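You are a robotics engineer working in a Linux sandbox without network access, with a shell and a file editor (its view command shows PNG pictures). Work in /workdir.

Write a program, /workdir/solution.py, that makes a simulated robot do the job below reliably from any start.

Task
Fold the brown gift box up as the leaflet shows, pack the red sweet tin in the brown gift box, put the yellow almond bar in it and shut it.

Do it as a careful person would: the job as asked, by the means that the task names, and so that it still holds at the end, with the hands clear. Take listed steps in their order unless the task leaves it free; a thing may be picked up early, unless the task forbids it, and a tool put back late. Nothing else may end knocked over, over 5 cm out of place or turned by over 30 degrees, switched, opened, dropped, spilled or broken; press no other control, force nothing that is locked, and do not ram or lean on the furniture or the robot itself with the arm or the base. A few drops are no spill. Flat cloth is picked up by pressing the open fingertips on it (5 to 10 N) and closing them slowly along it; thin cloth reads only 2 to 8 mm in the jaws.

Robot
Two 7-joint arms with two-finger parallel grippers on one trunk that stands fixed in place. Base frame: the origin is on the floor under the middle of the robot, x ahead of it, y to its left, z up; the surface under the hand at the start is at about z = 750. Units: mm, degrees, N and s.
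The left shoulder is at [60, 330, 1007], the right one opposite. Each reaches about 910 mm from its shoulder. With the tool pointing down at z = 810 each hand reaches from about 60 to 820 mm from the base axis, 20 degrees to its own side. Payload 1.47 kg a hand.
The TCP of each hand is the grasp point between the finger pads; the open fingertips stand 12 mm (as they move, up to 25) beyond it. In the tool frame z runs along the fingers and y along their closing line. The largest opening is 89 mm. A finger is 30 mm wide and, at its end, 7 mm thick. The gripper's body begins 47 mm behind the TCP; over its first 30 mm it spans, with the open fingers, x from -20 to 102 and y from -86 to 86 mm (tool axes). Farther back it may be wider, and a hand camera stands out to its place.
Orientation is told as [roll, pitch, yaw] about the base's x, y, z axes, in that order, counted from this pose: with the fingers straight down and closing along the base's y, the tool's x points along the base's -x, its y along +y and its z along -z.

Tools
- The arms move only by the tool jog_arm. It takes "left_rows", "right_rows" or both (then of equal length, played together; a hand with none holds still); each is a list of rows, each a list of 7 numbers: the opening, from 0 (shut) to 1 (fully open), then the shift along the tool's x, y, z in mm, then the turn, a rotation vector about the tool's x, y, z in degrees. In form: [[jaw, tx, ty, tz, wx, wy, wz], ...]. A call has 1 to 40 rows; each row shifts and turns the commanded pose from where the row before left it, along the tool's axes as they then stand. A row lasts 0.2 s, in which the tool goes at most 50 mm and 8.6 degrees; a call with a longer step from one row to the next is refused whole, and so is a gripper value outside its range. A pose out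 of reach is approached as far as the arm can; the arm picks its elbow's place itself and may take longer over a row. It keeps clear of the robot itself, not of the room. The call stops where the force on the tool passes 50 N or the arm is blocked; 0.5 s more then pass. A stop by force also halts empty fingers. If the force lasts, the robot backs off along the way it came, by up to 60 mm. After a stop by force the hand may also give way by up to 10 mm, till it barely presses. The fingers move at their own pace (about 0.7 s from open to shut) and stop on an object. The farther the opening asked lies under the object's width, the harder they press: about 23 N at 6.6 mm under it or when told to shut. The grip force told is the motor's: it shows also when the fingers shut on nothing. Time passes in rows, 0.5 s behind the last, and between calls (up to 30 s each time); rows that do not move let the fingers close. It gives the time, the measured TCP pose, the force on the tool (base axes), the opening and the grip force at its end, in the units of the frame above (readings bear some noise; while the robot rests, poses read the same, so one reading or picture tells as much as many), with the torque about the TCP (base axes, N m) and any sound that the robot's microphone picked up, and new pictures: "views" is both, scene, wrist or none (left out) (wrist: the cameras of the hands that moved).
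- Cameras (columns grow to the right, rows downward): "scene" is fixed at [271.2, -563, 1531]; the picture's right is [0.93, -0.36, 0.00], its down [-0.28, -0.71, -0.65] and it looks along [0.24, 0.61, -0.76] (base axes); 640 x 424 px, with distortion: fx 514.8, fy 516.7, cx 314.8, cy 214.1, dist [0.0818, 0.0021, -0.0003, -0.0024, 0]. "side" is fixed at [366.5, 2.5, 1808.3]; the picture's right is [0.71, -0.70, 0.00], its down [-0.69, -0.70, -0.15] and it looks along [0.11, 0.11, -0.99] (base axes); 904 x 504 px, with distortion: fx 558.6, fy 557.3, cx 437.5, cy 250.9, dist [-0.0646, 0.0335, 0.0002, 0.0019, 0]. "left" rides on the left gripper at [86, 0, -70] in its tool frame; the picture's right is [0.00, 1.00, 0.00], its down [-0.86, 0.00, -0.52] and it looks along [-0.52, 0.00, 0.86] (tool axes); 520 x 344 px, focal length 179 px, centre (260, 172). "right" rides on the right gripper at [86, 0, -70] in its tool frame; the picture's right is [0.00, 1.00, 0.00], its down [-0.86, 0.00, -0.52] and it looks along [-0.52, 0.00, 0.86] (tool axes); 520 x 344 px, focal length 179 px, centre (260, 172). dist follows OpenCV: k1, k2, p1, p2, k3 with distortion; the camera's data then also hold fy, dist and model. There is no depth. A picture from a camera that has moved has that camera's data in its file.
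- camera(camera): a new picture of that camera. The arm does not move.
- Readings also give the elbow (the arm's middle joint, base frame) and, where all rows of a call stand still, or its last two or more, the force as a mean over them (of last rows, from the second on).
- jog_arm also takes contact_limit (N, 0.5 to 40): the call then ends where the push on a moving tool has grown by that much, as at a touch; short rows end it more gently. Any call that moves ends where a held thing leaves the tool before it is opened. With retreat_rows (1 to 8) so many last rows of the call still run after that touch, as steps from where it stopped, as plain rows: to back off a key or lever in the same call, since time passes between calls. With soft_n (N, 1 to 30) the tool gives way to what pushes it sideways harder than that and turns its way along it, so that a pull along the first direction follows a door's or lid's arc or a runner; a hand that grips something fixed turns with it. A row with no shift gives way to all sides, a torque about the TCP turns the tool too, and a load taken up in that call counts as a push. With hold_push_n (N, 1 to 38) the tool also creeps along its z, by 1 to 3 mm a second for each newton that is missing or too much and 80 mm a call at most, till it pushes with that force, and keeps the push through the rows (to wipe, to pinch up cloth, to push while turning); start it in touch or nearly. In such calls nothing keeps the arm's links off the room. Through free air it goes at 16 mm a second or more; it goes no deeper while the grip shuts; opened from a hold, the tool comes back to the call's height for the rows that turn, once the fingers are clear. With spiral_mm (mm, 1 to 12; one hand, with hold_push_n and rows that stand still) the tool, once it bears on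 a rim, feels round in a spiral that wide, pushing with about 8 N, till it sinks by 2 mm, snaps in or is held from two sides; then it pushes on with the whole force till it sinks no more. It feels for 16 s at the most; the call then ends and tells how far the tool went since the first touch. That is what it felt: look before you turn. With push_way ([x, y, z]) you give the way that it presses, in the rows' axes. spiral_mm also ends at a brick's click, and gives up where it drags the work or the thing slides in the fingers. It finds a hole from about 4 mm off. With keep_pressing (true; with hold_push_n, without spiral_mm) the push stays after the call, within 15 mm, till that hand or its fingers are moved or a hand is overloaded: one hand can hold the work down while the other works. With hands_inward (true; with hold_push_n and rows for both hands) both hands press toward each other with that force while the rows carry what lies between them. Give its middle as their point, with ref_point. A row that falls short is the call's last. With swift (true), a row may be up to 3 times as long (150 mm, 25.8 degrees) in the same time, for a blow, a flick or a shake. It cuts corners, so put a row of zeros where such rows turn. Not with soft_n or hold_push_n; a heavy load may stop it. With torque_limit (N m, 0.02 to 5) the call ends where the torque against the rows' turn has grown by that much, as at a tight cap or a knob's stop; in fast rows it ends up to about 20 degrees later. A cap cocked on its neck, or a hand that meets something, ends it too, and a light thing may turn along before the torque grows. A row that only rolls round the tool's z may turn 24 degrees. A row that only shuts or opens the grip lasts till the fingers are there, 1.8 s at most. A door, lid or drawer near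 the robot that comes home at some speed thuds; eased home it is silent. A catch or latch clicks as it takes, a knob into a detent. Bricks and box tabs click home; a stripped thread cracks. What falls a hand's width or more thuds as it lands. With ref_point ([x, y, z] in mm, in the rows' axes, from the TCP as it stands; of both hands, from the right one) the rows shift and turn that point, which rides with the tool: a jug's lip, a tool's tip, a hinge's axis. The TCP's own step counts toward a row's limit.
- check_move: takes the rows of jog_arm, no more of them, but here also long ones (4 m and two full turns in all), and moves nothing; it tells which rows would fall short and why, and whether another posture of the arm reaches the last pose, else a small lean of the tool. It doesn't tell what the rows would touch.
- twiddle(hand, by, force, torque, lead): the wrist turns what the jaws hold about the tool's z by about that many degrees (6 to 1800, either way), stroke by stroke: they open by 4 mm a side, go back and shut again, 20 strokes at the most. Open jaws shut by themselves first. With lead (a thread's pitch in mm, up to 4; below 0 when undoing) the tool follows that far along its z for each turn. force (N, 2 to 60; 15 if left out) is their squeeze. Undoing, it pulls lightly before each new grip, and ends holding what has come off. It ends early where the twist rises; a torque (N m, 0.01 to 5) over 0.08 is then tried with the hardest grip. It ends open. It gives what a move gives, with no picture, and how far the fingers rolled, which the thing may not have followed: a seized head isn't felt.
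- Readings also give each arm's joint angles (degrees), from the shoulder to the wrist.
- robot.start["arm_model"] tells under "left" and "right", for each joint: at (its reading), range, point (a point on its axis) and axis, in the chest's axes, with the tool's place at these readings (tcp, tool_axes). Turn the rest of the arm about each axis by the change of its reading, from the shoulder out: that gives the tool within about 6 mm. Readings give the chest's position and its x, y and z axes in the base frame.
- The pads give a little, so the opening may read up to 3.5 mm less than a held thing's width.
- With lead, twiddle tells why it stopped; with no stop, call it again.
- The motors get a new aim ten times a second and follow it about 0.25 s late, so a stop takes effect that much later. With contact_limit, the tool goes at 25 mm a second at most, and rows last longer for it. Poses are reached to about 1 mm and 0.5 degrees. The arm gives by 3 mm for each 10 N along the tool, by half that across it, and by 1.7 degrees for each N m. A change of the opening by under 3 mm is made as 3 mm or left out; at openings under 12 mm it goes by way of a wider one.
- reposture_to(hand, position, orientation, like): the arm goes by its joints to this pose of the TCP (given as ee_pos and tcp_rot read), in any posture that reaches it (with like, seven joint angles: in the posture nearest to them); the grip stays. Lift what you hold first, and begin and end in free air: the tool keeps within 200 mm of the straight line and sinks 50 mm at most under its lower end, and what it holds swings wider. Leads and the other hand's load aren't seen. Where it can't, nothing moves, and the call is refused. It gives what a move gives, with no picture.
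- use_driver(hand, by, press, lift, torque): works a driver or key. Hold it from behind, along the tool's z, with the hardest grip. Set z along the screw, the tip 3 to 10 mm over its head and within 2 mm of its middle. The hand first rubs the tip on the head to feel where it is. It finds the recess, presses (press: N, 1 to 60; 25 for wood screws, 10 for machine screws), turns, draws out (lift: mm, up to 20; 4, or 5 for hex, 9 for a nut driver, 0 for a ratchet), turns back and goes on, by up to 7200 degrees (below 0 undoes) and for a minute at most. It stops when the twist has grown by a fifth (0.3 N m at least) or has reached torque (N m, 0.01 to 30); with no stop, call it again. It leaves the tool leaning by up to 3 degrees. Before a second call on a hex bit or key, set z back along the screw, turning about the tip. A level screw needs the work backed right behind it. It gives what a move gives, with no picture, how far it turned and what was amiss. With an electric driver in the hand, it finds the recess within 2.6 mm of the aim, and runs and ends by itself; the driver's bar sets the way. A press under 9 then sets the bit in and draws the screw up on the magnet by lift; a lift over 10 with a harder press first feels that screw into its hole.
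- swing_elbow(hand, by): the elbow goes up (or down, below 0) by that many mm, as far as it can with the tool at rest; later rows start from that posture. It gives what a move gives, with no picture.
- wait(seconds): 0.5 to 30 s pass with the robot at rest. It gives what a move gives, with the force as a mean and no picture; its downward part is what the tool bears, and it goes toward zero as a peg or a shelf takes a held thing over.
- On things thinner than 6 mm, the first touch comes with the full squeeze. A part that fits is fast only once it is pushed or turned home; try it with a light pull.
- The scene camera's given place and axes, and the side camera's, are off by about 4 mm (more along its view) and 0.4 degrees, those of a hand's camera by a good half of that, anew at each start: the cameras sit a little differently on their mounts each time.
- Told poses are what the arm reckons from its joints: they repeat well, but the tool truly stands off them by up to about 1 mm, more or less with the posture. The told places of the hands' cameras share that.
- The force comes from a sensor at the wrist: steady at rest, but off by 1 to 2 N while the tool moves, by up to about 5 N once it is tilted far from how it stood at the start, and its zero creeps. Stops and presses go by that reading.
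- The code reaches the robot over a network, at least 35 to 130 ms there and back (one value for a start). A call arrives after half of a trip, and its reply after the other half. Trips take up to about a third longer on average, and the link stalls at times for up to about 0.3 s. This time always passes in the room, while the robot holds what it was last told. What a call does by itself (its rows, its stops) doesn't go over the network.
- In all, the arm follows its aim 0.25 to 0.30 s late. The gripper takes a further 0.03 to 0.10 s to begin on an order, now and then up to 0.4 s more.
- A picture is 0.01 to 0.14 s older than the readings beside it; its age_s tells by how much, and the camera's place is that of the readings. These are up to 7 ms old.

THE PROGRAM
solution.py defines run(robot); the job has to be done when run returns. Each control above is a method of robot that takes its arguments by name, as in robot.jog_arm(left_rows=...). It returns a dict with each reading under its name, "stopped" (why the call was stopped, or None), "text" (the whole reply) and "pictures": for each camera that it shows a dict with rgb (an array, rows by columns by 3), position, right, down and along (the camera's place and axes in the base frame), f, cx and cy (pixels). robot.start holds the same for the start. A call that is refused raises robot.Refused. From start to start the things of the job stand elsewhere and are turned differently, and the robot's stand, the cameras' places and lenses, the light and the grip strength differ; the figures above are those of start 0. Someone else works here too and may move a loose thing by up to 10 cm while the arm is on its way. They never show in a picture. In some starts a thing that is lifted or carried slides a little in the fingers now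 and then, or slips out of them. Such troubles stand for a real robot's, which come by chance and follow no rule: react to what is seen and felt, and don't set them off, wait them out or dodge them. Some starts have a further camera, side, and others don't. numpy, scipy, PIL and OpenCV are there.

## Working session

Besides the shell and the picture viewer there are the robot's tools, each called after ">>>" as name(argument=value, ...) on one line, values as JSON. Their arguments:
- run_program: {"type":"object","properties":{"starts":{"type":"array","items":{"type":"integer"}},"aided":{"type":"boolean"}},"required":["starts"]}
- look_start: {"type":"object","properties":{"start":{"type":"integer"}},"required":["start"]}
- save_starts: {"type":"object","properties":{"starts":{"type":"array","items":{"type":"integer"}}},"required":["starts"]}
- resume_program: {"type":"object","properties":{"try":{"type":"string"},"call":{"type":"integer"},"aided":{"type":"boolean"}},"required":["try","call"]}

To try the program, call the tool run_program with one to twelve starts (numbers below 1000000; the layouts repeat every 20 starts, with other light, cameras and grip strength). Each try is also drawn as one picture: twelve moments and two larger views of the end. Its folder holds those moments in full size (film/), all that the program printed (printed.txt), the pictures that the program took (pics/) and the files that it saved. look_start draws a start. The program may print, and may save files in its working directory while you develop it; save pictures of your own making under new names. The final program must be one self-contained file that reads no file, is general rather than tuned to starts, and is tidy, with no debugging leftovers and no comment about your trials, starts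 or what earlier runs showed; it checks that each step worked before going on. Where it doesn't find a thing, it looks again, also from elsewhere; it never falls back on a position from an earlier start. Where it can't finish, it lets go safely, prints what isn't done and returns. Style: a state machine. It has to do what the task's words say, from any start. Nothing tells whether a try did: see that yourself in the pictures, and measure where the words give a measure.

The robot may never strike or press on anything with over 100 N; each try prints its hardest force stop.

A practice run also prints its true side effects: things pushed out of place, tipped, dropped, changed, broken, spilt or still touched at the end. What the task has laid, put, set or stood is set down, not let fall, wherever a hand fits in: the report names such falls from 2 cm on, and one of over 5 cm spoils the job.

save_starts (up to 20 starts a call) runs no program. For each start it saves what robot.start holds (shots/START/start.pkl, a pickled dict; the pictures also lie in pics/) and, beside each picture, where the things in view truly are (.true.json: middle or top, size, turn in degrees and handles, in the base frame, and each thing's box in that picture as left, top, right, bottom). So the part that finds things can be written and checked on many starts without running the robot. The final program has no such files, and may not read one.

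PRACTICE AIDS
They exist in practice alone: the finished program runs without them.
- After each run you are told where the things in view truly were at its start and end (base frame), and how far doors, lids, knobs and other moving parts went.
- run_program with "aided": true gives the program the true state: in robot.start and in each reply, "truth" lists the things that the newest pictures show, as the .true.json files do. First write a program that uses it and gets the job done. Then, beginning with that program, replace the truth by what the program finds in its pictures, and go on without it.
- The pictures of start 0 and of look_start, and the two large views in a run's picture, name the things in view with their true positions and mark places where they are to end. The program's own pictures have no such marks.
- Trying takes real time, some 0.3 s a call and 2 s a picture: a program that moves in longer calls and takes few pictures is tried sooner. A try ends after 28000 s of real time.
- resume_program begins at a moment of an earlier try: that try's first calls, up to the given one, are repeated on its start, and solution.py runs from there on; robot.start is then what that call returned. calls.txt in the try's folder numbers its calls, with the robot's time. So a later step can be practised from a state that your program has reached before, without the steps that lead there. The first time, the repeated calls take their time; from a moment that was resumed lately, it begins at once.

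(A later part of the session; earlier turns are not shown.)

```bash
cd /workdir; cat src/d_job.py
```

```text
# ---------------------------------------------------------------- poses
# Each is given in the frame of the hand's own side of the box.

EDGE_OF_TIP = (16, 0)

# Places (Y, Z) of the inner and the outer fingertip that roll a side flap over its ears.
OVER_THE_TOP = ((84, 112, 84.1, 111.9), (80, 111, 95, 98), (77, 110, 108, 84), (74, 108, 118, 71),
                (65, 101, 112, 66), (59, 93, 108, 61), (55, 83, 104, 57))
GATHER_AGAIN = ((135, 125, 180, 70), (105, 92, 152, 40), (85, 95, 130, 43), (70, 98, 115, 48),
                (58, 95, 101, 50), (55, 83, 101, 52))
DOWN_THE_INSIDE = ((54, 72, 101, 52), (54, 64, 100, 48), (53, 54, 100, 43), (53, 45, 100, 38),
                   (56, 35, 100, 31), (62, 25, 100, 25), (67, 19, 100, 19), (72, 15, 100, 15))


def parked(side, yaw, opening=0):
    """Clear of the box, with room for the camera to swing round."""
    return side.pose((-30, 290, 170), (0, 10), yaw, opening)


def front_grip(side, opening=0, up=0, roll=0, out=0, wall=90):
    """Holding the front wall from above; `out` draws the fingers back along themselves."""
    pose = side.pose((-64 - opening / 6, 30 + out * sin(30), 35 + up + out * cos(30)), (0, 30 + roll), 270, opening)
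    return side.swung(pose, (-64, 0, 1.5), 0, wall - 90, 0)


def flap_pose(side, crease, flat, inward, angle, radius, lean, yaw):
    """The closed fingertips against the outer face of a flap that is folded by this angle."""
    along = cos(angle) * flat + sin(angle) * inward
    outward = sin(angle) * flat - cos(angle) * inward
    normal = attitude(side.pose((0, 0, 0), lean, yaw)).T @ side.axes @ outward
    spot = -np.clip(normal[:2] * 3, -1, 1) * (16, 7 * side.side)
    return side.pose(crease + radius * along + 1.5 * outward, lean, yaw, 0, spot)


def straddle(side, inner_y, inner_z, outer_y, outer_z):
    """The fingertips at two places on either side of a side wall."""
    inner, span = vec(inner_y, inner_z), vec(outer_y - inner_y, outer_z - inner_z)
    lean = math.degrees(math.atan2(-span[1], span[0]))
    return side.pose((-3, *(inner + span / 2)), (0, lean), 0, np.hypot(*span))


def item_grip(frame, item, x=0, y=0, z=0, opening=0):
    """Holding an item across its width, when the middle of its underside is at this place."""
    return shifted(frame.pose((x - 10, y, z + 10), (-15, 0), 0, item.width), opening=opening)


def side_wall(side, outer, top, inner):
    return {('outer', side): outer, ('top', side): top, ('inner', side): inner}


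# ---------------------------------------------------------------- the job

class Job:
    """The states of the job. Each returns the state that follows it. A step's first state looks
    whether the step is done, and the step's last state leads back to it."""

    def __init__(self, robot):
        self.arms, self.eyes = Arms(robot), Eyes(robot)
        self.box, self.edge, self.angles = None, None, {}
        self.side, self.holder, self.looked_after = 1, None, robot.start
        self.eared, self.walled, self.to_pack = [], [], [TIN, BAR]
        self.spot = self.packed_side = None

    # ------------------------------------------------------------ looking

    def sides(self):
        """The box's frame for the hand on the side being worked on, and for the other hand."""
        near = self.box.toward(self.side)
        return near, near.opposite

    def take_pictures(self):
        if self.looked_after is not self.arms.reading:
            self.eyes.look()
            self.looked_after = self.arms.reading

    def look(self, *rivals):
        """Update the box's place. Each rival gives other angles that some creases may have, and these get measured."""
        self.take_pictures()
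        outcomes = [self.angles] + [{**self.angles, **rival} for rival in rivals]
        fit = self.eyes.find_box(self.box, 120, 12, outcomes)
        if not fit:
            raise Trouble('the box is not to be seen')
        self.box = fit.frame
        self.angles.update({name: fit.angles[name] for rival in rivals for name in rival})
        return self.sides()

    def measure(self, crease, *guesses):
        """The angle of a crease, which is either as expected or folded less, near one of the guesses."""
        expected = self.angles.setdefault(crease, 0)
        self.look(*[{crease: guess} for guess in guesses if guess < expected + 10])
        return self.angles[crease]

    def seek(self, name, find):
        """What `find` makes of the pictures; where it finds nothing, the hands look from elsewhere."""
        for viewpoint in (None, (380, 200, 320), (330, 420, 280), (520, 330, 300)):
            if viewpoint:
                self.clear_hands()
                self.arms.fly({hand: [Frame(0, 0, 0, s).pose(viewpoint)] for hand, s in SIDE.items()}, rest=1)
            self.take_pictures()
            found = find()
            if found:
                return found
        raise Trouble(f'{name} is not to be found')

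    # ------------------------------------------------------------ moves that several states use

    def by_parking(self, side, yaw, opening=0):
        """A way to the parking place. An arm whose joints have wound up is first brought back to its usual posture."""
        arms = self.arms

        def unturned():
            return parked(side, (arms.aim[side.hand][5] - side.yaw) * side.side, opening)

        if arms.wound_up(side.hand):
            arms.go(side, unturned(), side.moved(unturned(), 0, 60, 130), roughly=True)
            arms.reposture(side.hand, side.point(-30, 350, 330))
        return [unturned(), parked(side, yaw, opening)]

    def hold_front_wall(self, near_way):
        """The far hand takes hold of the front wall, unless it has it, while the near one goes its way."""
        arms, (near, far) = self.arms, self.sides()
        if self.holder == far.side:
            arms.fly({near.hand: near_way(near)})
            return
        self.leave_front_wall()
        arms.fly({near.hand: near_way(near),
                  far.hand: self.by_parking(far, 270, 70) + [front_grip(far, 70, out=130)]}, rest=1)
        near, far = self.look()
        arms.fly({far.hand: [front_grip(far, 70, out=100), front_grip(far, 70)],
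                  near.hand: near_way(near)[-1:]}, rest=1)
        arms.go(far, front_grip(far, 35), front_grip(far), rest=3)
        self.holder, self.angles['front'] = far.side, 90
        self.check_pinch(far, 'the front wall')

    def check_pinch(self, side, name):
        if not 1.5 < self.arms.opening(side.hand) < 12:
            raise Trouble(f'{name} is not in the fingers')

    def leave_front_wall(self):
        if self.holder:
            side, self.holder = self.box.toward(self.holder), None
            self.arms.go(side, front_grip(side, 30))
            self.arms.go(side, front_grip(side, 30, out=60), front_grip(side, 30, out=130))

    def bear_down(self, side, end, spot, goal, force):
        """Lean on an over-folded wall, which gives way slowly, until it is down to the goal angle."""
        last = 0
        for _ in range(15):
            self.arms.press(side, force, (-0.3 * end, 0, -0.95), rest=3)
            x, _, z = self.arms.fingertip(side, spot)
            radius = math.hypot(64 - end * x, z - 1.5)
            angle = 180 - math.degrees(math.asin((z - 1.5) / radius) - math.asin(1.5 / radius))
            if angle > goal or goal - 4 < angle < last + 0.3:
                return
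            last = angle

    def clear_hands(self):
        """Let go of everything safely, draw the hands back along their fingers, and park them."""
        if not self.box:
            return
        arms, self.holder = self.arms, None
        for side in self.sides():
            pose = arms.measured(side.hand)
            if arms.carrying and side.side == self.side:
                self.put_back()
            elif pose[6] < arms.opening(side.hand) - 1.5:
                arms.go(side, shifted(pose, opening=min(FULL_OPENING, arms.opening(side.hand) + 16)))
            pose = arms.measured(side.hand)
            _, y, z = arms.fingertip(side)
            if y < 270 and z < 260 or z < 100:
                pose = shifted(pose, attitude(pose) @ vec(0, 0, -110))
                arms.go(side, pose, side.moved(pose, 0, max(0, 290 - side.local(pose[:3])[1]), 0),
                        step=25, roughly=True)
            arms.fly({side.hand: self.by_parking(side, 0)})

    def recover(self):
        self.clear_hands()
        if self.box:
            self.box = self.seek('the box', lambda: self.eyes.find_box(self.box, 200, 48, [self.angles])).frame

    # ------------------------------------------------------------ finding the blank and bringing it to the edge

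    def survey(self):
        for hand, s in SIDE.items():
            if self.arms.reading[hand + '_joint angles'][6] > 0:
                self.arms.reposture(hand, (400, 220 * s, 1080))
        self.box = self.seek('the box', lambda: self.eyes.find_box(Frame(550, 0, 0), 250, 60, [{}])).frame
        self.edge = self.seek("the table's edge", lambda: self.eyes.table_edge(self.box.origin))
        return self.check_front

    def pull_to_edge(self):
        """Push the blank by its side flaps until its front wall stands out over the table's edge."""
        arms, seen = self.arms, self.box

        def behind(frame, hand, x, z):
            pose = frame.toward(SIDE[hand]).pose((x, 195, z), (-10, 0), 0, 0, EDGE_OF_TIP)
            pose[5] = 0
            return pose

        arms.fly({hand: [behind(self.box, hand, 60, 110)] for hand in SIDE}, rest=1)
        self.look()
        if self.box.distance(seen) > 15:
            return self.pull_to_edge
        x, y, _ = self.edge.local(self.box.origin)
        goal = self.edge.at(min(x, 88), y, 0)
        arms.fly({hand: [behind(self.box, hand, 76, 25)] for hand in SIDE}, rest=1)
        arms.move({hand: [behind(self.box, hand, 76, 3)] for hand in SIDE}, step=12)
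        arms.move({hand: [arms.aim[hand]] for hand in SIDE}, rest=2, hold_push_n=3)
        arms.move({hand: [np.r_[behind(goal, hand, 60, 0)[:2], arms.aim[hand][2:]]] for hand in SIDE},
                  step=14, hold_push_n=3)
        arms.move({hand: [shifted(arms.aim[hand], (6, 0, 10)), shifted(arms.aim[hand], (6, 0, 45))] for hand in SIDE})
        self.box = goal
        return self.check_front

    # ------------------------------------------------------------ front and back wall

    def check_front(self):
        if self.measure('front', 0, 35) > 55:
            return self.check_back
        self.side = -1 if self.box.origin[1] > 0 else 1
        overhangs = self.edge.local(self.box.origin)[0] < 97 and abs(self.box.yaw - self.edge.yaw) < 5
        return self.raise_front if overhangs else self.pull_to_edge

    def raise_front(self):
        """Hook the front wall from below and fold it far over, since it springs back."""
        arms, (near, far) = self.arms, self.sides()
        hold = far.pose((25, 40, 3), (20, 0), 180, 71, EDGE_OF_TIP)

        def hook(x, z, lean=35):
            return near.pose((x, 45, z), (-lean, 0), 180, 0, EDGE_OF_TIP)

        def arc(angle, radius=50, lean=35):
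            out, up = polar(angle, radius)
            return hook(-64 - out, 1.5 + up, lean)

        arms.fly({near.hand: [near.pose((-20, 220, 150), yaw=90), near.pose((-110, 200, 150), (-15, 0), 180)],
                  far.hand: [far.pose((40, 150, 110), (5, 0), 90, 71), far.moved(hold, 0, 0, 60),
                             far.moved(hold, 0, 0, 20)]}, rest=1)
        arms.go(far, far.moved(hold, 0, 0, 2))
        arms.press(far, 26, rest=3)
        if self.look()[0].distance(near) > 12:
            raise Trouble('the blank has moved')
        arms.fly({near.hand: [hook(-150, 60), hook(-140, 5), hook(-135, -25)]})
        arms.go(near, hook(-112, -25), hook(-112, 10), *map(arc, (30, 50, 70, 90, 105, 120)),
                arc(135, 52, 30), arc(146, 52, 20))
        self.bear_down(near, -1, EDGE_OF_TIP, 147, 15)
        arms.go(near, arc(125, 56))
        arms.go(near, arc(105, 56), arc(85, 56), near.moved(arc(65, 56), 0, 0, 20), near.moved(arc(65, 56), 0, 60, 80))
        arms.back_off(far, 0, 0, 40)
        self.angles['front'] = 75
        return self.check_front

    def check_back(self):
        if self.measure('back', 0, 35, 70) < 84:
            return self.raise_back
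        self.side = -self.side
        return self.check_ears

    def raise_back(self):
        """Get a finger under the lid's wing and swing the lid up; then fold the back wall far over."""
        arms, (near, far) = self.arms, self.sides()

        def grip(z, opening=0, roll=0):
            return far.pose((-64 - 3 * (opening > 0), 20, z), (0, roll), 90, opening)

        def under_wing(angle, y=113, behind=None):
            out, up = polar(angle, np.interp(angle, (25, 45), (135, 155)), angle / 4.5 if behind is None else behind)
            return near.pose((64 + out, y, up), (0, 65), 90, 0, EDGE_OF_TIP)

        def on_wall(angle, radius=52, y=50, lean=(18, 20)):
            out, up = polar(angle, radius)
            return near.pose((64 + out, y, 1.5 + up), lean, 90, 0, (0, 7))

        def hold_down(*way):
            arms.fly({far.hand: [*way[:-1], far.moved(way[-1], 0, 0, 20)]}, rest=1)
            arms.go(far, far.moved(way[-1], 0, 0, 2))
            arms.press(far, 30, rest=3)

        arms.fly({near.hand: [near.pose((-60, 230, 150), (0, 10), 150), near.pose((150, 220, 120), (0, 40), 90),
                              under_wing(25, 190, 0)],
                  far.hand: [far.pose((0, 40, 110), (5, 0), 140, 71), grip(90, 53)]})
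        if self.angles['back'] < 25:
            arms.fly({far.hand: [grip(35, 53)]}, rest=1)
            arms.go(far, grip(35))
            arms.fly({near.hand: [under_wing(17, 190, 0)], far.hand: [grip(115, 0, 10)]}, rest=1)
            arms.go(near, under_wing(17, behind=0))
            self.check_pinch(far, 'the front wall')
            arms.go(far, grip(35))
            arms.go(far, grip(35, 44))
        else:
            arms.go(near, under_wing(17, 190, 0), under_wing(17, behind=0))
        on_floor = far.pose((-15, 25, 3), opening=FULL_OPENING)
        hold_down(grip(100, 44), far.moved(on_floor, 0, 0, 90), on_floor)
        arms.go(near, *map(under_wing, (28, 40, 52, 64, 76, 88, 100, 85, 70, 55, 40)))
        arms.back_off(far, 0, 0, 70)
        hold_down(far.pose((-10, 190, 80), (0, 20), 20, FULL_OPENING),
                  far.pose((0, 200, 3), (0, 45), 90, FULL_OPENING, (-16, 0)))
        self.angles['back'], self.angles['wing', near.side] = max(36, self.angles['back']), 9
        if self.measure('back', 0, 36) < 25:
            raise Trouble('the back wall did not come up')

        near, far = self.sides()
        down_the_lid = [on_wall(105, 120, 100, (22, 50)), on_wall(112, 90, 75, (25, 35)), on_wall(120)]
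        arms.go(near, *map(under_wing, (52, 64, 76, 88, 100)), *down_the_lid)
        arms.go(near, on_wall(135, 55, lean=(12, 12)), on_wall(150, 55, lean=(12, 12)), step=10)
        self.bear_down(near, 1, (0, 7), 159, 33)
< truncated lines 309-360 >
...-------------------- side walls

    def check_side(self):
        s = self.side
        if ('outer', s) not in self.angles:
            return self.raise_side
        if s not in self.walled:
            self.look(side_wall(s, 0, 0, 0), side_wall(s, 35, 5, 5), side_wall(s, 51, 43, 50), side_wall(s, 90, 90, 90))
            if self.angles['top', s] < 25:
                return self.raise_side
            if self.angles['outer', s] < 80:
                return self.gather_side
            self.walled.append(s)
        self.angles.update({**side_wall(s, 90, 90, 90), ('front ear', s): 90, ('back ear', s): 90, 'back': 88})
        if -s in self.walled:
            return self.check_lid_flaps
        self.side = -s
        return self.check_side

    def raise_side(self):
        """Tip the box, get a finger under the side flap and swing it up."""
        arms, first = self.arms, not self.walled

        def under(side, y, z, lean=60, yaw=90, x=-25):
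            return side.pose((x, y, z), (0, lean), yaw, 0, (16 * sin(yaw), -7 * cos(yaw)))

        def arc(angle, *how):
            out, up = polar(angle, 112)
            return under(near, 97.7 + out, 1.5 + up, *how)

        def way_in(side):
            parking = self.by_parking(side, 90)
            return ([under(side, 250, 110, 50, 45)] if self.holder == -side.side else parking) + [under(side, 265, 60)]

        self.hold_front_wall(way_in)
        near, far = self.sides()
        arms.go(far, front_grip(far, up=33, roll=12), rest=1)
        arms.go(near, under(near, 250, 52), under(near, 205, 50))
        self.check_pinch(far, 'the front wall')
        arms.go(far, front_grip(far, up=1, wall=80 if first else 90))
        arms.press(far, 12)
        self.angles.update(side_wall(near.side, 18, 7, 6), front=80 if first else 90)
        near, far = self.look(side_wall(near.side, 0, 0, 0))
        if self.angles['outer', near.side] < 10:
            raise Trouble('the finger is not under the side flap')
        arms.go(near, arc(40), arc(55, 55, 80), arc(70, 50, 45), arc(85, 45, 10, -15), arc(97, 45, 0, -10))
        arms.go(far, front_grip(far, wall=88 if first else 90))
        self.angles.update(side_wall(near.side, 90, 7, 6), front=88)
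        self.roll_side(OVER_THE_TOP, 5)
        return self.seat_side

    def gather_side(self):
        """Catch a side flap that was rolled and has sprung open."""
        def way_in(side):
            return self.by_parking(side, 0, 70) + [side.moved(straddle(side, *GATHER_AGAIN[0]), 0, 50, 40)]

        self.hold_front_wall(way_in)
        self.roll_side(GATHER_AGAIN, 8)
        return self.seat_side

    def roll_side(self, places, step):
        near, _ = self.look()
        self.angles.update(side_wall(near.side, 51, 43, 50))
        self.arms.go(near, *[straddle(near, *place) for place in places + DOWN_THE_INSIDE], step=step, swing=4)

    def seat_side(self):
        """Squeeze the rolled wall, then press its top with the palm until its two tabs click into the floor."""
        arms, (near, _), clicks = self.arms, self.sides(), self.arms.clicks

        def astride(z, opening, x=-3, lean=0):
            return near.pose((x, 94.5, z), (-lean, 0), 0, opening)

        for height in (19, 21, 23, 23, 23):
            gap = max(10, arms.opening(near.hand) - 8)
            arms.go(near, shifted(straddle(near, 99.2 - gap, height, 99.2, height), opening=0), rest=3)
            if arms.opening(near.hand) < 12:
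                break
        else:
            raise Trouble('a side wall would not roll in')
        arms.go(near, astride(20, 14), astride(20, 14), astride(28, 14, 20, 33))
        arms.press(near, 8)
        for force in (26, 30, 34):
            if arms.clicks < clicks + 2:
                arms.jaws(near, 0, rest=1)
                arms.press(near, force, rest=4)
                arms.jaws(near, 14, rest=1)
        arms.back_off(near, 0, 0, 4)
        arms.press(near, 24, rest=4)
        arms.go(near, astride(40, 24, 10, 25), astride(90, 24, -10, 15))
        if arms.clicks < clicks + 2:
            raise Trouble('a side wall did not click home')
        self.walled.append(near.side)
        return self.check_side

    # ------------------------------------------------------------ the lid's flaps

    def check_lid_flaps(self):
        self.leave_front_wall()
        tuck, wings = self.measure('tuck', 0, 30), [self.measure(('wing', s), 5, 50) for s in (1, -1)]
        return self.fold_lid_flaps if tuck < 45 or min(wings) < 85 else self.check_packed

    def fold_lid_flaps(self):
        """One hand holds the lid while the other folds the tuck flap; then each folds a wing flat and pinches it."""
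        arms, (near, far) = self.arms, self.sides()

        def on_lid(opening, out=0):
            return near.pose((64, 68 + out * sin(55), 148 + out * cos(55)), (0, 55), 90, opening)

        def tuck(angle):
            return flap_pose(far, vec(64, -25, 189), vec(0, 0, 1), vec(-1, 0, 0), angle, 45, (0, 25), 0)

        def wing(side, angle, out=0):
            sideways, forward = polar(angle, 35, 1.5 + 3.5 * abs(cos(angle)))
            return side.pose((64 - forward, 87 + sideways + out, 145 + out / 2), (0, 60), 90, 44, (16, 25.5))

        def on_wing(side, opening, out=0):
            return side.pose((61, 57 + out, 145 + out / 2), (0, 60), 90, opening, EDGE_OF_TIP)

        def crease_wing(side):
            arms.go(side, *[wing(side, a) for a in range(-45, 136, 15)], step=20)
            arms.go(side, on_wing(side, 25), on_wing(side, 0), rest=3)
            self.angles['wing', side.side] = 100

        way_out = [near.pose((-20, 150, 150), (-10, 10), 0, 24)] if arms.fingertip(near)[1] < 150 else []
        arms.fly({near.hand: way_out + [parked(near, 45, 44), on_lid(44, 150), on_lid(44, 20)],
                  far.hand: self.by_parking(far, 0) + [far.moved(tuck(-30), 0, 200, 70),
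                                                       far.moved(tuck(-30), 0, 0, 50)]})
        arms.go(near, on_lid(44), on_lid(0), rest=3)
        self.check_pinch(near, 'the lid')
        arms.go(far, *map(tuck, (-30, 0, 25, 50, 70, 90, 110, 125)), rest=2)
        self.angles['tuck'] = 62
        arms.go(far, *map(tuck, (100, 75, 50)))
        arms.fly({far.hand: [far.moved(tuck(50), 0, 60, 50), far.pose((60, 190, 260), (0, 35), 45, 44),
                             wing(far, -45, 90), wing(far, -45, 20)]})
        crease_wing(far)
        arms.go(near, on_lid(44), rest=1)
        arms.fly({near.hand: [on_lid(44, 100), wing(near, -45, 70), wing(near, -45, 20)]})
        crease_wing(near)
        arms.wait(3)
        arms.move({side.hand: [on_wing(side, 44), on_wing(side, 44), on_wing(side, 44, 40)] for side in (near, far)})
        arms.fly({side.hand: [on_wing(side, 44, 100), parked(side, 90, 44), parked(side, 0, 44)]
                  for side in (near, far)}, rest=1)
        return self.check_lid_flaps

    # ------------------------------------------------------------ packing

    def check_packed(self):
        self.look()
        while self.to_pack:
            item = self.to_pack[0]
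            self.spot = self.seek(item.name, lambda: self.eyes.find_item(item, self.box, 480))
            x, y, _ = self.box.local(self.spot.origin)
            self.side = 1 if y > 0 else -1
            if abs(x) > 62 or abs(y) > 89:
                return self.pick_up
            self.packed_side = self.side
            self.to_pack.pop(0)
        return self.check_shut

    def facing(self, spot):
        """The item's frame, turned so that the wrist can reach it and its camera keeps clear of the box."""
        near, _ = self.sides()
        yaw = (spot.yaw * near.side + 30) % 180 - 30
        frames = [Frame(*spot.origin[:2], turned * near.side, near.side) for turned in (yaw, yaw + 180)]
        clear = [frame for frame in frames if (np.abs(near.local(frame.point(-125, 0, 0))[:2]) > (95, 125)).any()]
        return (clear + frames)[0]

    def pick_up(self):
        """Come down over the item, looking at it on the way, and take it."""
        arms, item, (near, _) = self.arms, self.to_pack[0], self.sides()
        wide, self.spot = item.width + 26, self.facing(self.spot)
        arms.fly({near.hand: [parked(near, (self.spot.yaw - near.yaw) * near.side, wide)]})
        for height in (110, 35):
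            arms.fly({near.hand: [item_grip(self.spot, item, z=height, opening=wide)]}, rest=1)
            self.eyes.look(near.hand)
            seen = self.eyes.find_item(item, self.spot, 20, 12)
            if not seen or seen.distance(self.spot) > height / 3:
                raise Trouble(f'{item.name} is no longer where it was')
            self.spot = Frame(*seen.origin[:2], seen.yaw, near.side)
        arms.go(near, item_grip(self.spot, item, z=25, opening=wide))
        if not arms.go(near, item_grip(self.spot, item, opening=wide), contact_limit=8):
            raise Trouble(f'the fingers met something beside {item.name}')
        arms.jaws(near, 0)
        if abs(arms.opening(near.hand) - item.width) > 5:
            raise Trouble(f'{item.name} is not in the fingers')
        arms.carrying = True
        return self.put_in

    def put_in(self):
        """Carry the item low to the box, see how it sits in the fingers, and set it down inside."""
        arms, item, (near, _) = self.arms, self.to_pack[0], self.sides()
        x, y = (8, 16) if item is TIN else (2, -23 * self.packed_side * near.side)

        def at(*place, opening=0):
            return item_grip(near, item, *place, opening=opening)

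        beside = Frame(*near.point(-10, 290, 0)[:2], self.spot.yaw, near.side)
        arms.go(near, item_grip(self.spot, item, z=25), item_grip(beside, item, z=25), at(-30, 240, 25),
                at(-55, 170, 45), at(-55, 150, 75), at(-55, y, 75), at(x - 10, y, 75), rest=1)
        near, _ = self.look()
        held = near.at(*arms.fingertip(near) + (10, 0, -10))
        self.eyes.look(near.hand)
        seen = self.eyes.find_item(item, held, 30, 6)
        slid = held.local(seen.origin)[0] if seen else 0
        if abs(slid) > 18 or abs(arms.opening(near.hand) - item.width) > 5:
            raise Trouble(f'{item.name} has slid in the fingers')
        x -= slid
        arms.go(near, at(x - 6, y, 66))
        arms.go(near, at(x - 3, y, 50), at(x, y, 30), at(x, y, -1), contact_limit=4)
        if arms.fingertip(near)[2] > 45:
            raise Trouble(f'{item.name} met the rim of the box')
        arms.carrying = False
        arms.jaws(near, item.width + 7)
        if item is TIN:
            self.push_aside(at(x, y, 25, opening=item.width + 7), at(x, 0, 28))
        else:
            arms.go(near, at(x, y, 25, opening=item.width + 7), at(-60, y, 90, opening=item.width + 7))
        arms.fly({near.hand: [near.pose((-80, 150, 130), (-10, 5)), parked(near, 0)]}, roughly=True)
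        arms.fly({near.hand: self.by_parking(near, 0)})
        return self.check_packed

    def push_aside(self, *way):
        """Slide the tin toward the near wall, to make room for the bar."""
        near, _ = self.sides()

        def pusher(y, z, x=4):
            return near.pose((x, y, z), (-15, 0), 0, 0, (0, 7))

        self.arms.go(near, *way, pusher(-22, 36), pusher(-22, 16))
        self.arms.go(near, pusher(17, 16), step=12)
        self.arms.go(near, pusher(5, 20), pusher(5, 60, -16), pusher(5, 95, -66))

    def put_back(self):
        """Set the carried item down where it was taken from, unless it has left the fingers."""
        arms, item, (near, _) = self.arms, self.to_pack[0], self.sides()
        if arms.opening(near.hand) > item.width - 5:
            y = arms.fingertip(near)[1]
            if y < 170:
                way_out = (-10, y, 85), (-60, y, 90), (-60, 240, 90)
                arms.go(near, *[item_grip(near, item, *place) for place in way_out], roughly=True)
            if arms.wound_up(near.hand):
                arms.go(near, *self.by_parking(near, 0))
            arms.go(near, item_grip(Frame(*near.point(-10, 290, 0)[:2], self.spot.yaw, near.side), item, z=45),
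                    item_grip(self.spot, item, z=35))
            arms.go(near, item_grip(self.spot, item, z=-1), contact_limit=4)
        arms.carrying = False
        arms.jaws(near, item.width + 26)

    # ------------------------------------------------------------ shutting

    def check_shut(self):
        if self.angles.setdefault('lid', 0):
            self.look(*[{'lid': lid, 'tuck': tuck} for lid, tuck in ((0, 62), (25, 65), (50, 70), (70, 102))])
        return self.shut if self.angles['lid'] < 80 else None

    def shut(self):
        """Bring the lid down by its corner, with the tuck flap bent in so that it passes behind the front wall."""
        self.side = 1 if self.box.origin[1] > 0 else -1
        arms, (near, far), lid = self.arms, self.sides(), self.angles['lid']

        def faces(lid, tuck):
            """Points (X, Z) on the outside of the lid and of the tuck flap, near the crease between them."""
            crease = vec(64, 64.5) + 124.5 * vec(-sin(lid), cos(lid))
            return (crease + 26 * vec(sin(lid), -cos(lid)) + 1.5 * vec(cos(lid), sin(lid)),
                    crease + 33 * vec(-sin(lid + tuck), cos(lid + tuck)) + 1.5 * vec(cos(lid + tuck), sin(lid + tuck)))

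        def corner(lid, tuck):
            rear, front = faces(lid, tuck)
            lean, opening = math.degrees(math.atan2(*(rear - front)[::-1])), np.hypot(*(rear - front))
            return near.pose((front[0], 0, front[1]), (min(-8, -lean), 0), 90, opening, (0, opening / 2))

        def on_lid(lid, lean):
            rear = faces(lid, 90)[0]
            return near.pose((rear[0], 0, rear[1]), (lean, 0), 90, 40, (0, -20))

        hold, start = far.pose((-20, 94, 66), (0, 58), 0, 0, (0, 7)), corner(lid, 45)
        arms.fly({far.hand: [far.moved(hold, 0, 80, 50), far.moved(hold, 0, 0, 15)],
                  near.hand: [near.pose((-30, 180, 265), (-10, 0), 60, 50), near.moved(start, -5, 0, 35),
                              near.moved(start, 0, 0, 15)]}, rest=1)
        arms.go(far, hold)
        arms.press(far, 25)
        closing = ((5, 70), (15, 85), (28, 98), (42, 106), (55, 112), (62, 114), (69, 114))
        arms.go(near, *[corner(*angles) for angles in closing if angles[0] > lid],
                on_lid(70, -20), on_lid(72, 0), step=20)
        arms.go(far, far.moved(arms.measured(far.hand), 0, 0, 8), far.moved(arms.measured(far.hand), 0, 50, 30))
        self.angles.update(lid=70, tuck=102)
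        if self.measure('tuck', 75) < 93:
            raise Trouble('the tuck flap is not behind the front wall')
        arms.go(near, on_lid(80, 10), on_lid(89, 10), step=12)
        arms.press(near, 10, rest=4)
        self.angles.update(lid=90, tuck=90)
        arms.back_off(near, 0, 0, 60)
        arms.fly({near.hand: [parked(near, 90, 40), parked(near, 0, 40)], far.hand: [parked(far, 0)]})
        arms.wait(3)
        return self.check_shut
```

View /workdir/runs/042_start150/film.png

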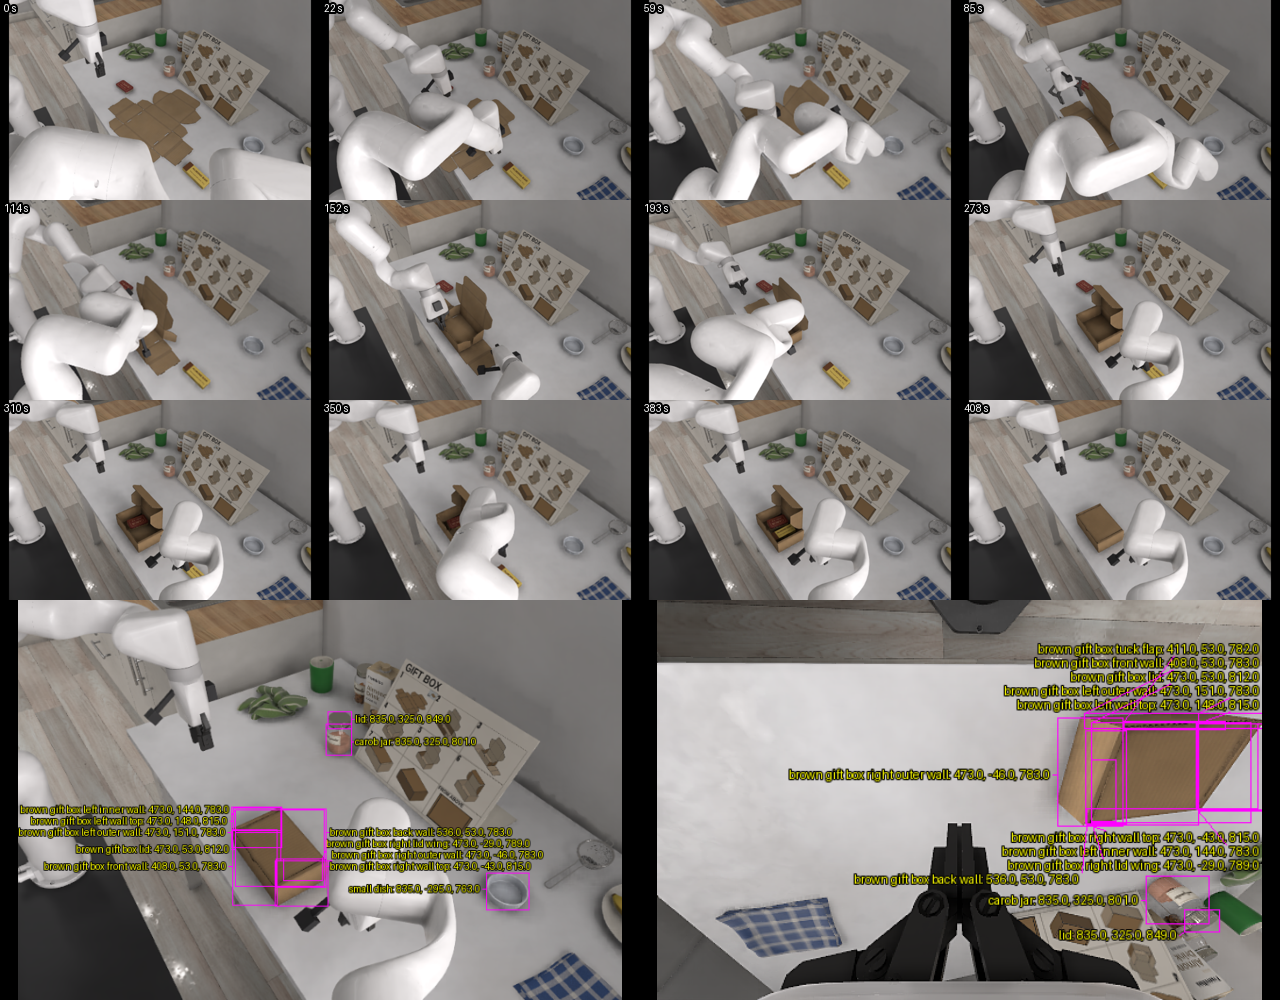

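```bash
cd /workdir; grep -c "held thing left" runs/04[012]_start*/log.txt | tr '\n' ' '; echo; grep -h "TROUBLE" runs/04[012]_start*/log.txt | sort | uniq -c; diff <(sed -n '/def pick_up/,/def push_aside/p' runs/041_start120/solution.py) <(sed -n '/def pick_up/,/def push_aside/p' runs/042_start150/solution.py); cat runs/042_start150/printed.txt | tail; ls runs/042_start150/film; for s in 122 139 159; do echo == $s; grep -n "reposture\|by_parking" runs/042_start$s/log.txt | cut -c1-150; done
```

```text
runs/040_start100/log.txt:2 runs/040_start103/log.txt:2 runs/040_start104/log.txt:2 runs/040_start105/log.txt:1 runs/040_start106/log.txt:1 runs/040_start107/log.txt:2 runs/040_start109/log.txt:2 runs/040_start110/log.txt:2 runs/040_start112/log.txt:3 runs/040_start116/log.txt:1 runs/040_start117/log.txt:1 runs/040_start118/log.txt:2 runs/041_start120/log.txt:2 runs/041_start121/log.txt:2 runs/041_start122/log.txt:2 runs/041_start128/log.txt:2 runs/041_start129/log.txt:2 runs/041_start131/log.txt:2 runs/041_start133/log.txt:1 runs/041_start134/log.txt:3 runs/041_start135/log.txt:3 runs/041_start137/log.txt:2 runs/041_start138/log.txt:2 runs/041_start139/log.txt:3 runs/042_start122/log.txt:3 runs/042_start139/log.txt:4 runs/042_start142/log.txt:2 runs/042_start143/log.txt:3 runs/042_start144/log.txt:3 runs/042_start145/log.txt:1 runs/042_start146/log.txt:3 runs/042_start147/log.txt:1 runs/042_start150/log.txt:4 runs/042_start159/log.txt:1 
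      7 TROUBLE a pose was out of reach
      5 TROUBLE a thing slipped out of the fingers
      2 TROUBLE the finger is not under the side flap
      1 TROUBLE the front wall is not in the fingers
      1 TROUBLE the tin has slid in the fingers
     15 TROUBLE the tin is no longer where it was
51c51,52
<         arms.fly({near.hand: [near.pose((-80, 150, 130), (-10, 5)), parked(near, 0)]}, rest=1)
---
>         arms.fly({near.hand: [near.pose((-80, 150, 130), (-10, 5)), parked(near, 0)]}, roughly=True)
>         arms.fly({near.hand: self.by_parking(near, 0)})
While trying to pack the tin and the bar: a thing slipped out of the fingers.
While trying to pack the tin and the bar: a thing slipped out of the fingers.
The box is folded, packed and shut.
00_0s.png
01_22s.png
02_59s.png
03_85s.png
04_114s.png
05_152s.png
06_193s.png
07_273s.png
08_310s.png
09_350s.png
10_383s.png
11_408s.png
== 122
== 139
== 159
```

```bash
cd /workdir; cat src/a_geo.py src/b_arms.py src/z_run.py src/fin.sh
```

```text
"""Fold a card gift box, pack a tin and a bar in it and shut it.

Units are mm, degrees, N and s. The box's own frame has its origin in the middle of
its floor, X toward the lid, Y to the left and Z up from the table.
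"""
import math
import re
from collections import Counter
from itertools import islice

import cv2
import numpy as np
from scipy import ndimage
from scipy.spatial.transform import Rotation

TABLE = 750.0
REACH = 820.0
SIDE = {'left': 1, 'right': -1}
FULL_OPENING = 88.8
POINTING_DOWN = np.diag([-1.0, 1.0, -1.0])


class Trouble(Exception):
    """A step did not come out as it should."""


# ---------------------------------------------------------------- geometry

def vec(*values):
    return np.array(values, float)


def sin(angle):
    return math.sin(math.radians(angle))


def cos(angle):
    return math.cos(math.radians(angle))


def grid_of(xs, ys, z):
    return np.stack(np.meshgrid(xs, ys, z), -1).reshape(-1, 3)


def polar(angle, radius, behind=1.5):
    """A point at this radius along a panel that is raised by this angle, a little behind it: (outward, upward)."""
    return radius * cos(angle) + behind * sin(angle), radius * sin(angle) - behind * cos(angle)


def turn(x, y, z):
    return Rotation.from_rotvec([x, y, z], degrees=True).as_matrix()


# A hand's pose is [x, y, z, lean x, lean y, yaw, opening in mm]: the place of the TCP, the
# way that the top of the hand leans, and its turn (0 with its camera toward the robot).

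def attitude(pose):
    return turn(-pose[4], pose[3], 0) @ turn(0, 0, pose[5]) @ POINTING_DOWN


def pose_of(position, axes, like):
    """The pose with these tool axes, with its opening and its whole turns of yaw as in `like`."""
    up = -axes[:, 2]
    lean = up[:2] / max(np.hypot(*up[:2]), 1e-9) * math.degrees(math.acos(min(1, up[2])))
    toward_robot = turn(-lean[1], lean[0], 0).T @ -axes[:, 0]
    yaw = math.degrees(math.atan2(toward_robot[1], toward_robot[0]))
    return np.r_[position, lean, yaw + 360 * round((like[5] - yaw) / 360), like[6]]


def finger_reach(opening):
    """How far the fingertips stand beyond the TCP."""
    return math.sqrt(55.0 ** 2 - (opening / 2 - 8.9) ** 2) - 30.0


def shifted(pose, by=(0, 0, 0), opening=None):
    return np.r_[pose[:3] + by, pose[3:6], pose[6] if opening is None else opening]


class Frame:
    """A level frame. With side -1 it is mirrored, so that +Y is to the right."""

    def __init__(self, x, y, yaw, side=1, z=TABLE):
        self.origin, self.yaw, self.side = vec(x, y, z), yaw, side
        self.axes = turn(0, 0, yaw) @ np.diag([1, side, 1])
        self.hand = 'left' if side > 0 else 'right'

    def toward(self, side):
        return Frame(*self.origin[:2], self.yaw, side, self.origin[2])

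    def at(self, *local):
        x, y, z = self.point(*local)
        return Frame(x, y, self.yaw, self.side, z)

    def distance(self, other):
        return np.linalg.norm(self.origin - other.origin)

    @property
    def opposite(self):
        return self.toward(-self.side)

    def point(self, *local):
        return self.origin + self.axes @ vec(*local)

    def local(self, point):
        return self.axes.T @ (np.asarray(point, float) - self.origin)

    def pose(self, at, lean=(0, 0), yaw=0, opening=0, spot=(0, 0)):
        """The pose that brings a spot of the fingertips (tool x, y from their middle) to `at`."""
        pose = np.r_[0, 0, 0, (self.axes @ vec(*lean, 0))[:2], yaw * self.side + self.yaw, opening]
        pose[:3] = self.point(*at) - attitude(pose) @ vec(spot[0], spot[1] * self.side, finger_reach(opening))
        return pose

    def moved(self, pose, *by):
        return shifted(pose, self.axes @ vec(*by))

    def swung(self, pose, about, *by):
        """The pose turned about a point of this frame, by a rotation vector in its axes."""
        rotation, centre = self.axes @ turn(*by) @ self.axes.T, self.point(*about)
        return pose_of(centre + rotation @ (pose[:3] - centre), rotation @ attitude(pose), pose)


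def across(*half):
    """An outline that is symmetric about the X axis, from its left half."""
    return list(half) + [(x, -y) for x, y in reversed(half)]


def cut_blank():
    """Each panel's parent, a point of its crease, the way it extends from there, and its outline."""
    panels = {
        'floor': (None, (0, 0), (1, 0), across((-64, 97.7), (64, 97.7))),
        'front': ('floor', (-64, 0), (-1, 0), across((-127, 94.5), (-64, 94.5))),
        'back': ('floor', (64, 0), (1, 0), across((64, 94.5), (127, 94.5))),
        'lid': ('back', (127, 0), (1, 0), across((127, 87), (251.5, 87))),
        'tuck': ('lid', (251.5, 0), (1, 0), across((251.5, 82), (289.5, 82), (303.5, 76), (309.5, 62))),
    }
    ear = [(67, 94.5), (67, 150), (71, 154.5), (108.5, 154.5), (122.5, 130), (125, 94.5)]
    wing = [(130, 87), (134, 102), (145, 115), (154, 123), (169, 133), (183, 141), (226, 141), (246, 87)]
    for s in (1, -1):
        for name, parent, crease, outline in (
                ('front ear', 'front', 94.5, [(-x, y) for x, y in ear]),
                ('back ear', 'back', 94.5, ear),
                ('wing', 'lid', 87, wing),
                ('outer', 'floor', 97.7, [(-65, 97.7), (-65, 161), (65, 161), (65, 97.7)]),
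                ('top', ('outer', s), 161, [(-62, 161), (-62, 168.3), (62, 168.3), (62, 161)]),
                ('inner', ('top', s), 168.3, [(-61, 168.3), (-58, 229), (58, 229), (61, 168.3)])):
            panels[name, s] = (parent, (0, crease * s), (0, s), [(x, y * s) for x, y in outline])
    return panels


PANELS = cut_blank()
SIDE_WALLS = {(part, s) for part in ('outer', 'top', 'inner') for s in (1, -1)}

# ---------------------------------------------------------------- arms

class Arms:
    """Moves the hands along lists of poses, and keeps track of where they are told to be."""

    GIVE = 0.45  # mm that a pressing hand is held back from its aim by each newton
    POSTURE = [60, -25, -30, 118, -12, 82, -142]

    def __init__(self, robot):
        self.robot, self.reading = robot, robot.start
        self.aim = {hand: vec(0, 0, 0, 0, 0, 0, self.opening(hand)) for hand in SIDE}
        self.aim = {hand: self.measured(hand) for hand in SIDE}
        self.unsure, self.cramped, self.clicks, self.carrying = set(), set(), 0, False

    def force(self, hand):
        return vec(*self.reading[hand + '_force'])

    def opening(self, hand):
        return min(FULL_OPENING, self.reading[hand + '_gripper_width'])

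    def measured(self, hand):
        rotation = Rotation.from_euler('xyz', self.reading[hand + '_tcp_rot'], degrees=True).as_matrix()
        return pose_of(self.reading[hand + '_ee_pos'], rotation @ POINTING_DOWN, self.aim[hand])

    def fingertip(self, frame, spot=(0, 0)):
        """Where a spot of the fingertips of the frame's hand is, in that frame."""
        pose = self.measured(frame.hand)
        reach = finger_reach(self.opening(frame.hand))
        return frame.local(pose[:3] + attitude(pose) @ vec(spot[0], spot[1] * frame.side, reach))

    def call(self, control, **arguments):
        try:
            self.reading = getattr(self.robot, control)(**arguments)
        except self.robot.Refused as refusal:
            raise Trouble(f'the robot refused a move ({refusal})')
        self.clicks += sum(line.count('click') for line in re.findall(r'heard:.*', self.reading['text']))
        return self.reading

    def rows_along(self, hand, way, step, swing):
        path = [self.aim[hand]]
        for goal in way:
            start = path[-1]
            change = goal[:6] - start[:6]
            count = max(1, math.ceil(max(np.linalg.norm(change[:3]) / step,
                                         (np.linalg.norm(change[3:5]) + abs(change[5])) / swing) - 1e-6))
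            path += [np.r_[start[:6] + change * k / count, goal[6]] for k in range(1, count + 1)]
        return path[1:]

    def move(self, ways, step=40, swing=8, rest=0, roughly=False, **options):
        """Play the ways (hand: poses) together. Tells whether they were played to their end.
        A way that is gone `roughly` may fall short of its poses."""
        paths = {hand: self.rows_along(hand, way, step, swing) for hand, way in ways.items()}
        count = max(map(len, paths.values())) + rest
        paths = {hand: path + path[-1:] * (count - len(path)) for hand, path in paths.items()}
        done = 0
        for _ in range(count // 40 + 5):
            parts = {hand: [self.aim[hand]] + path[done:done + 40] for hand, path in paths.items()}
            rows = {hand + '_rows': [self.row(a, b) for a, b in zip(part, part[1:])] for hand, part in parts.items()}
            reply = self.call('jog_arm', **rows, **options)
            self.take_stock(parts, 'hold_push_n' in options)
            stop = reply['stopped']
            if 'out of reach' in reply['text']:
                self.cramped |= {hand for hand in ways if f'{hand} hand out of reach' in reply['text']}
                if not roughly or stop:
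                    raise Trouble('a pose was out of reach')
                return False
            if stop and 'left the tool' in stop:
                if self.carrying:
                    raise Trouble('a thing slipped out of the fingers')
                if 'hold_push_n' in options:
                    return False
                done += max(1, int(re.search(r'row (\d+)', stop).group(1)) - 1)
            elif stop and 'contact_limit' in options:
                return False
            elif stop:
                raise Trouble(stop)
            else:
                done += 40
            if done >= count:
                return True
            for hand, path in paths.items():
                path[done] = self.rows_along(hand, [path[done]], step * 1.2, swing * 1.05)[0]
        raise Trouble('a move kept being stopped')

    @staticmethod
    def row(start, end):
        axes = attitude(start).T
        rotation = Rotation.from_matrix(axes @ attitude(end)).as_rotvec(degrees=True)
        return [float(v) for v in np.r_[end[6] / FULL_OPENING, axes @ (end[:3] - start[:3]), rotation]]

    def take_stock(self, parts, pressing):
        """Work out the robot's own aim after a call: stops and presses move it off the one given."""
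        for hand, part in parts.items():
            self.aim[hand] = part[-1]
            pose = self.measured(hand)
            if pressing:
                self.aim[hand] = shifted(pose, -self.GIVE * self.force(hand))
                self.unsure.add(hand)
            elif (hand in self.unsure and np.linalg.norm(self.force(hand)) < 5
                  and np.linalg.norm(pose[:3] - part[0][:3]) > 15):
                self.aim[hand] = pose
                self.unsure.discard(hand)
        if self.reading['stopped'] or 'out of reach' in self.reading['text']:
            self.aim = {hand: self.measured(hand) for hand in SIDE}
            self.unsure = set(SIDE)

    def go(self, frame, *way, **options):
        return self.move({frame.hand: way}, **options)

    def fly(self, ways, **options):
        return self.move(ways, step=80, swing=18, swift=True, **options)

    def press(self, frame, force, way=(0, 0, -1), rest=2):
        """Push along `way` with this force, and keep it up until the hand is moved."""
        pose = self.aim[frame.hand]
        self.go(frame, pose, rest=rest, hold_push_n=force, keep_pressing=True,
                push_way=[float(v) for v in attitude(pose).T @ frame.axes @ vec(*way)])

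    def jaws(self, frame, opening, rest=0):
        self.go(frame, shifted(self.aim[frame.hand], opening=opening), rest=rest)

    def back_off(self, frame, *by):
        self.go(frame, frame.moved(self.measured(frame.hand), *by))

    def wound_up(self, hand):
        """Whether the arm's joints have drifted toward their ends."""
        joints = self.reading[hand + '_joint angles']
        return hand in self.cramped or joints[5] < 0 or joints[0] > 145 or joints[2] < -140

    def reposture(self, hand, position):
        self.call('reposture_to', hand=hand, position=[float(v) for v in position], orientation=[0, 0, 0],
                  like=self.POSTURE)
        self.cramped.discard(hand)
        self.aim[hand][5] = 0
        self.aim[hand] = self.measured(hand)

    def wait(self, seconds):
        self.call('wait', seconds=seconds)



# ---------------------------------------------------------------- the state machine

# Each step: what it does, the state that checks it, and the states that carry it out.
STEPS = (
    ('find the box', Job.survey),
    ('raise the front wall', Job.check_front, Job.pull_to_edge, Job.raise_front),
    ('raise the back wall', Job.check_back, Job.raise_back),
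    ('fold the ears in', Job.check_ears, Job.fold_ears),
    ('roll the side walls in', Job.check_side, Job.raise_side, Job.gather_side, Job.seat_side),
    ("fold the lid's flaps", Job.check_lid_flaps, Job.fold_lid_flaps),
    ('pack the tin and the bar', Job.check_packed, Job.pick_up, Job.put_in),
    ('shut the lid', Job.check_shut, Job.shut),
)
MOST_VISITS = 6


def run(robot):
    job, visits = Job(robot), Counter()
    state, troubled = job.survey, False
    while state:
        number = next(k for k, step in enumerate(STEPS) if state.__func__ in step)
        aim, check = STEPS[number][:2]
        visit = state.__name__, job.side, len(job.to_pack)
        visits[visit] += 1
        if visits[visit] > MOST_VISITS:
            give_up(job, [step[0] for step in STEPS[number:]])
            return
        try:
            if troubled:
                job.recover()
            state, troubled = state(), False
        except Trouble as trouble:
            print(f'While trying to {aim}: {trouble}.')
            state, troubled = getattr(job, check.__name__), True
    print('The box is folded, packed and shut.')


def give_up(job, left_to_do):
    try:
        job.clear_hands()
    except Trouble as trouble:
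        print(f'While clearing the hands: {trouble}.')
    print('Not done: ' + ', '.join(left_to_do) + '.')
#!/bin/bash
cd /workdir/src && cat a_geo.py b_arms.py c_vis.py c_eyes.py d_job.py z_run.py > ../solution.py && python3 -m py_compile ../solution.py && echo built final
```

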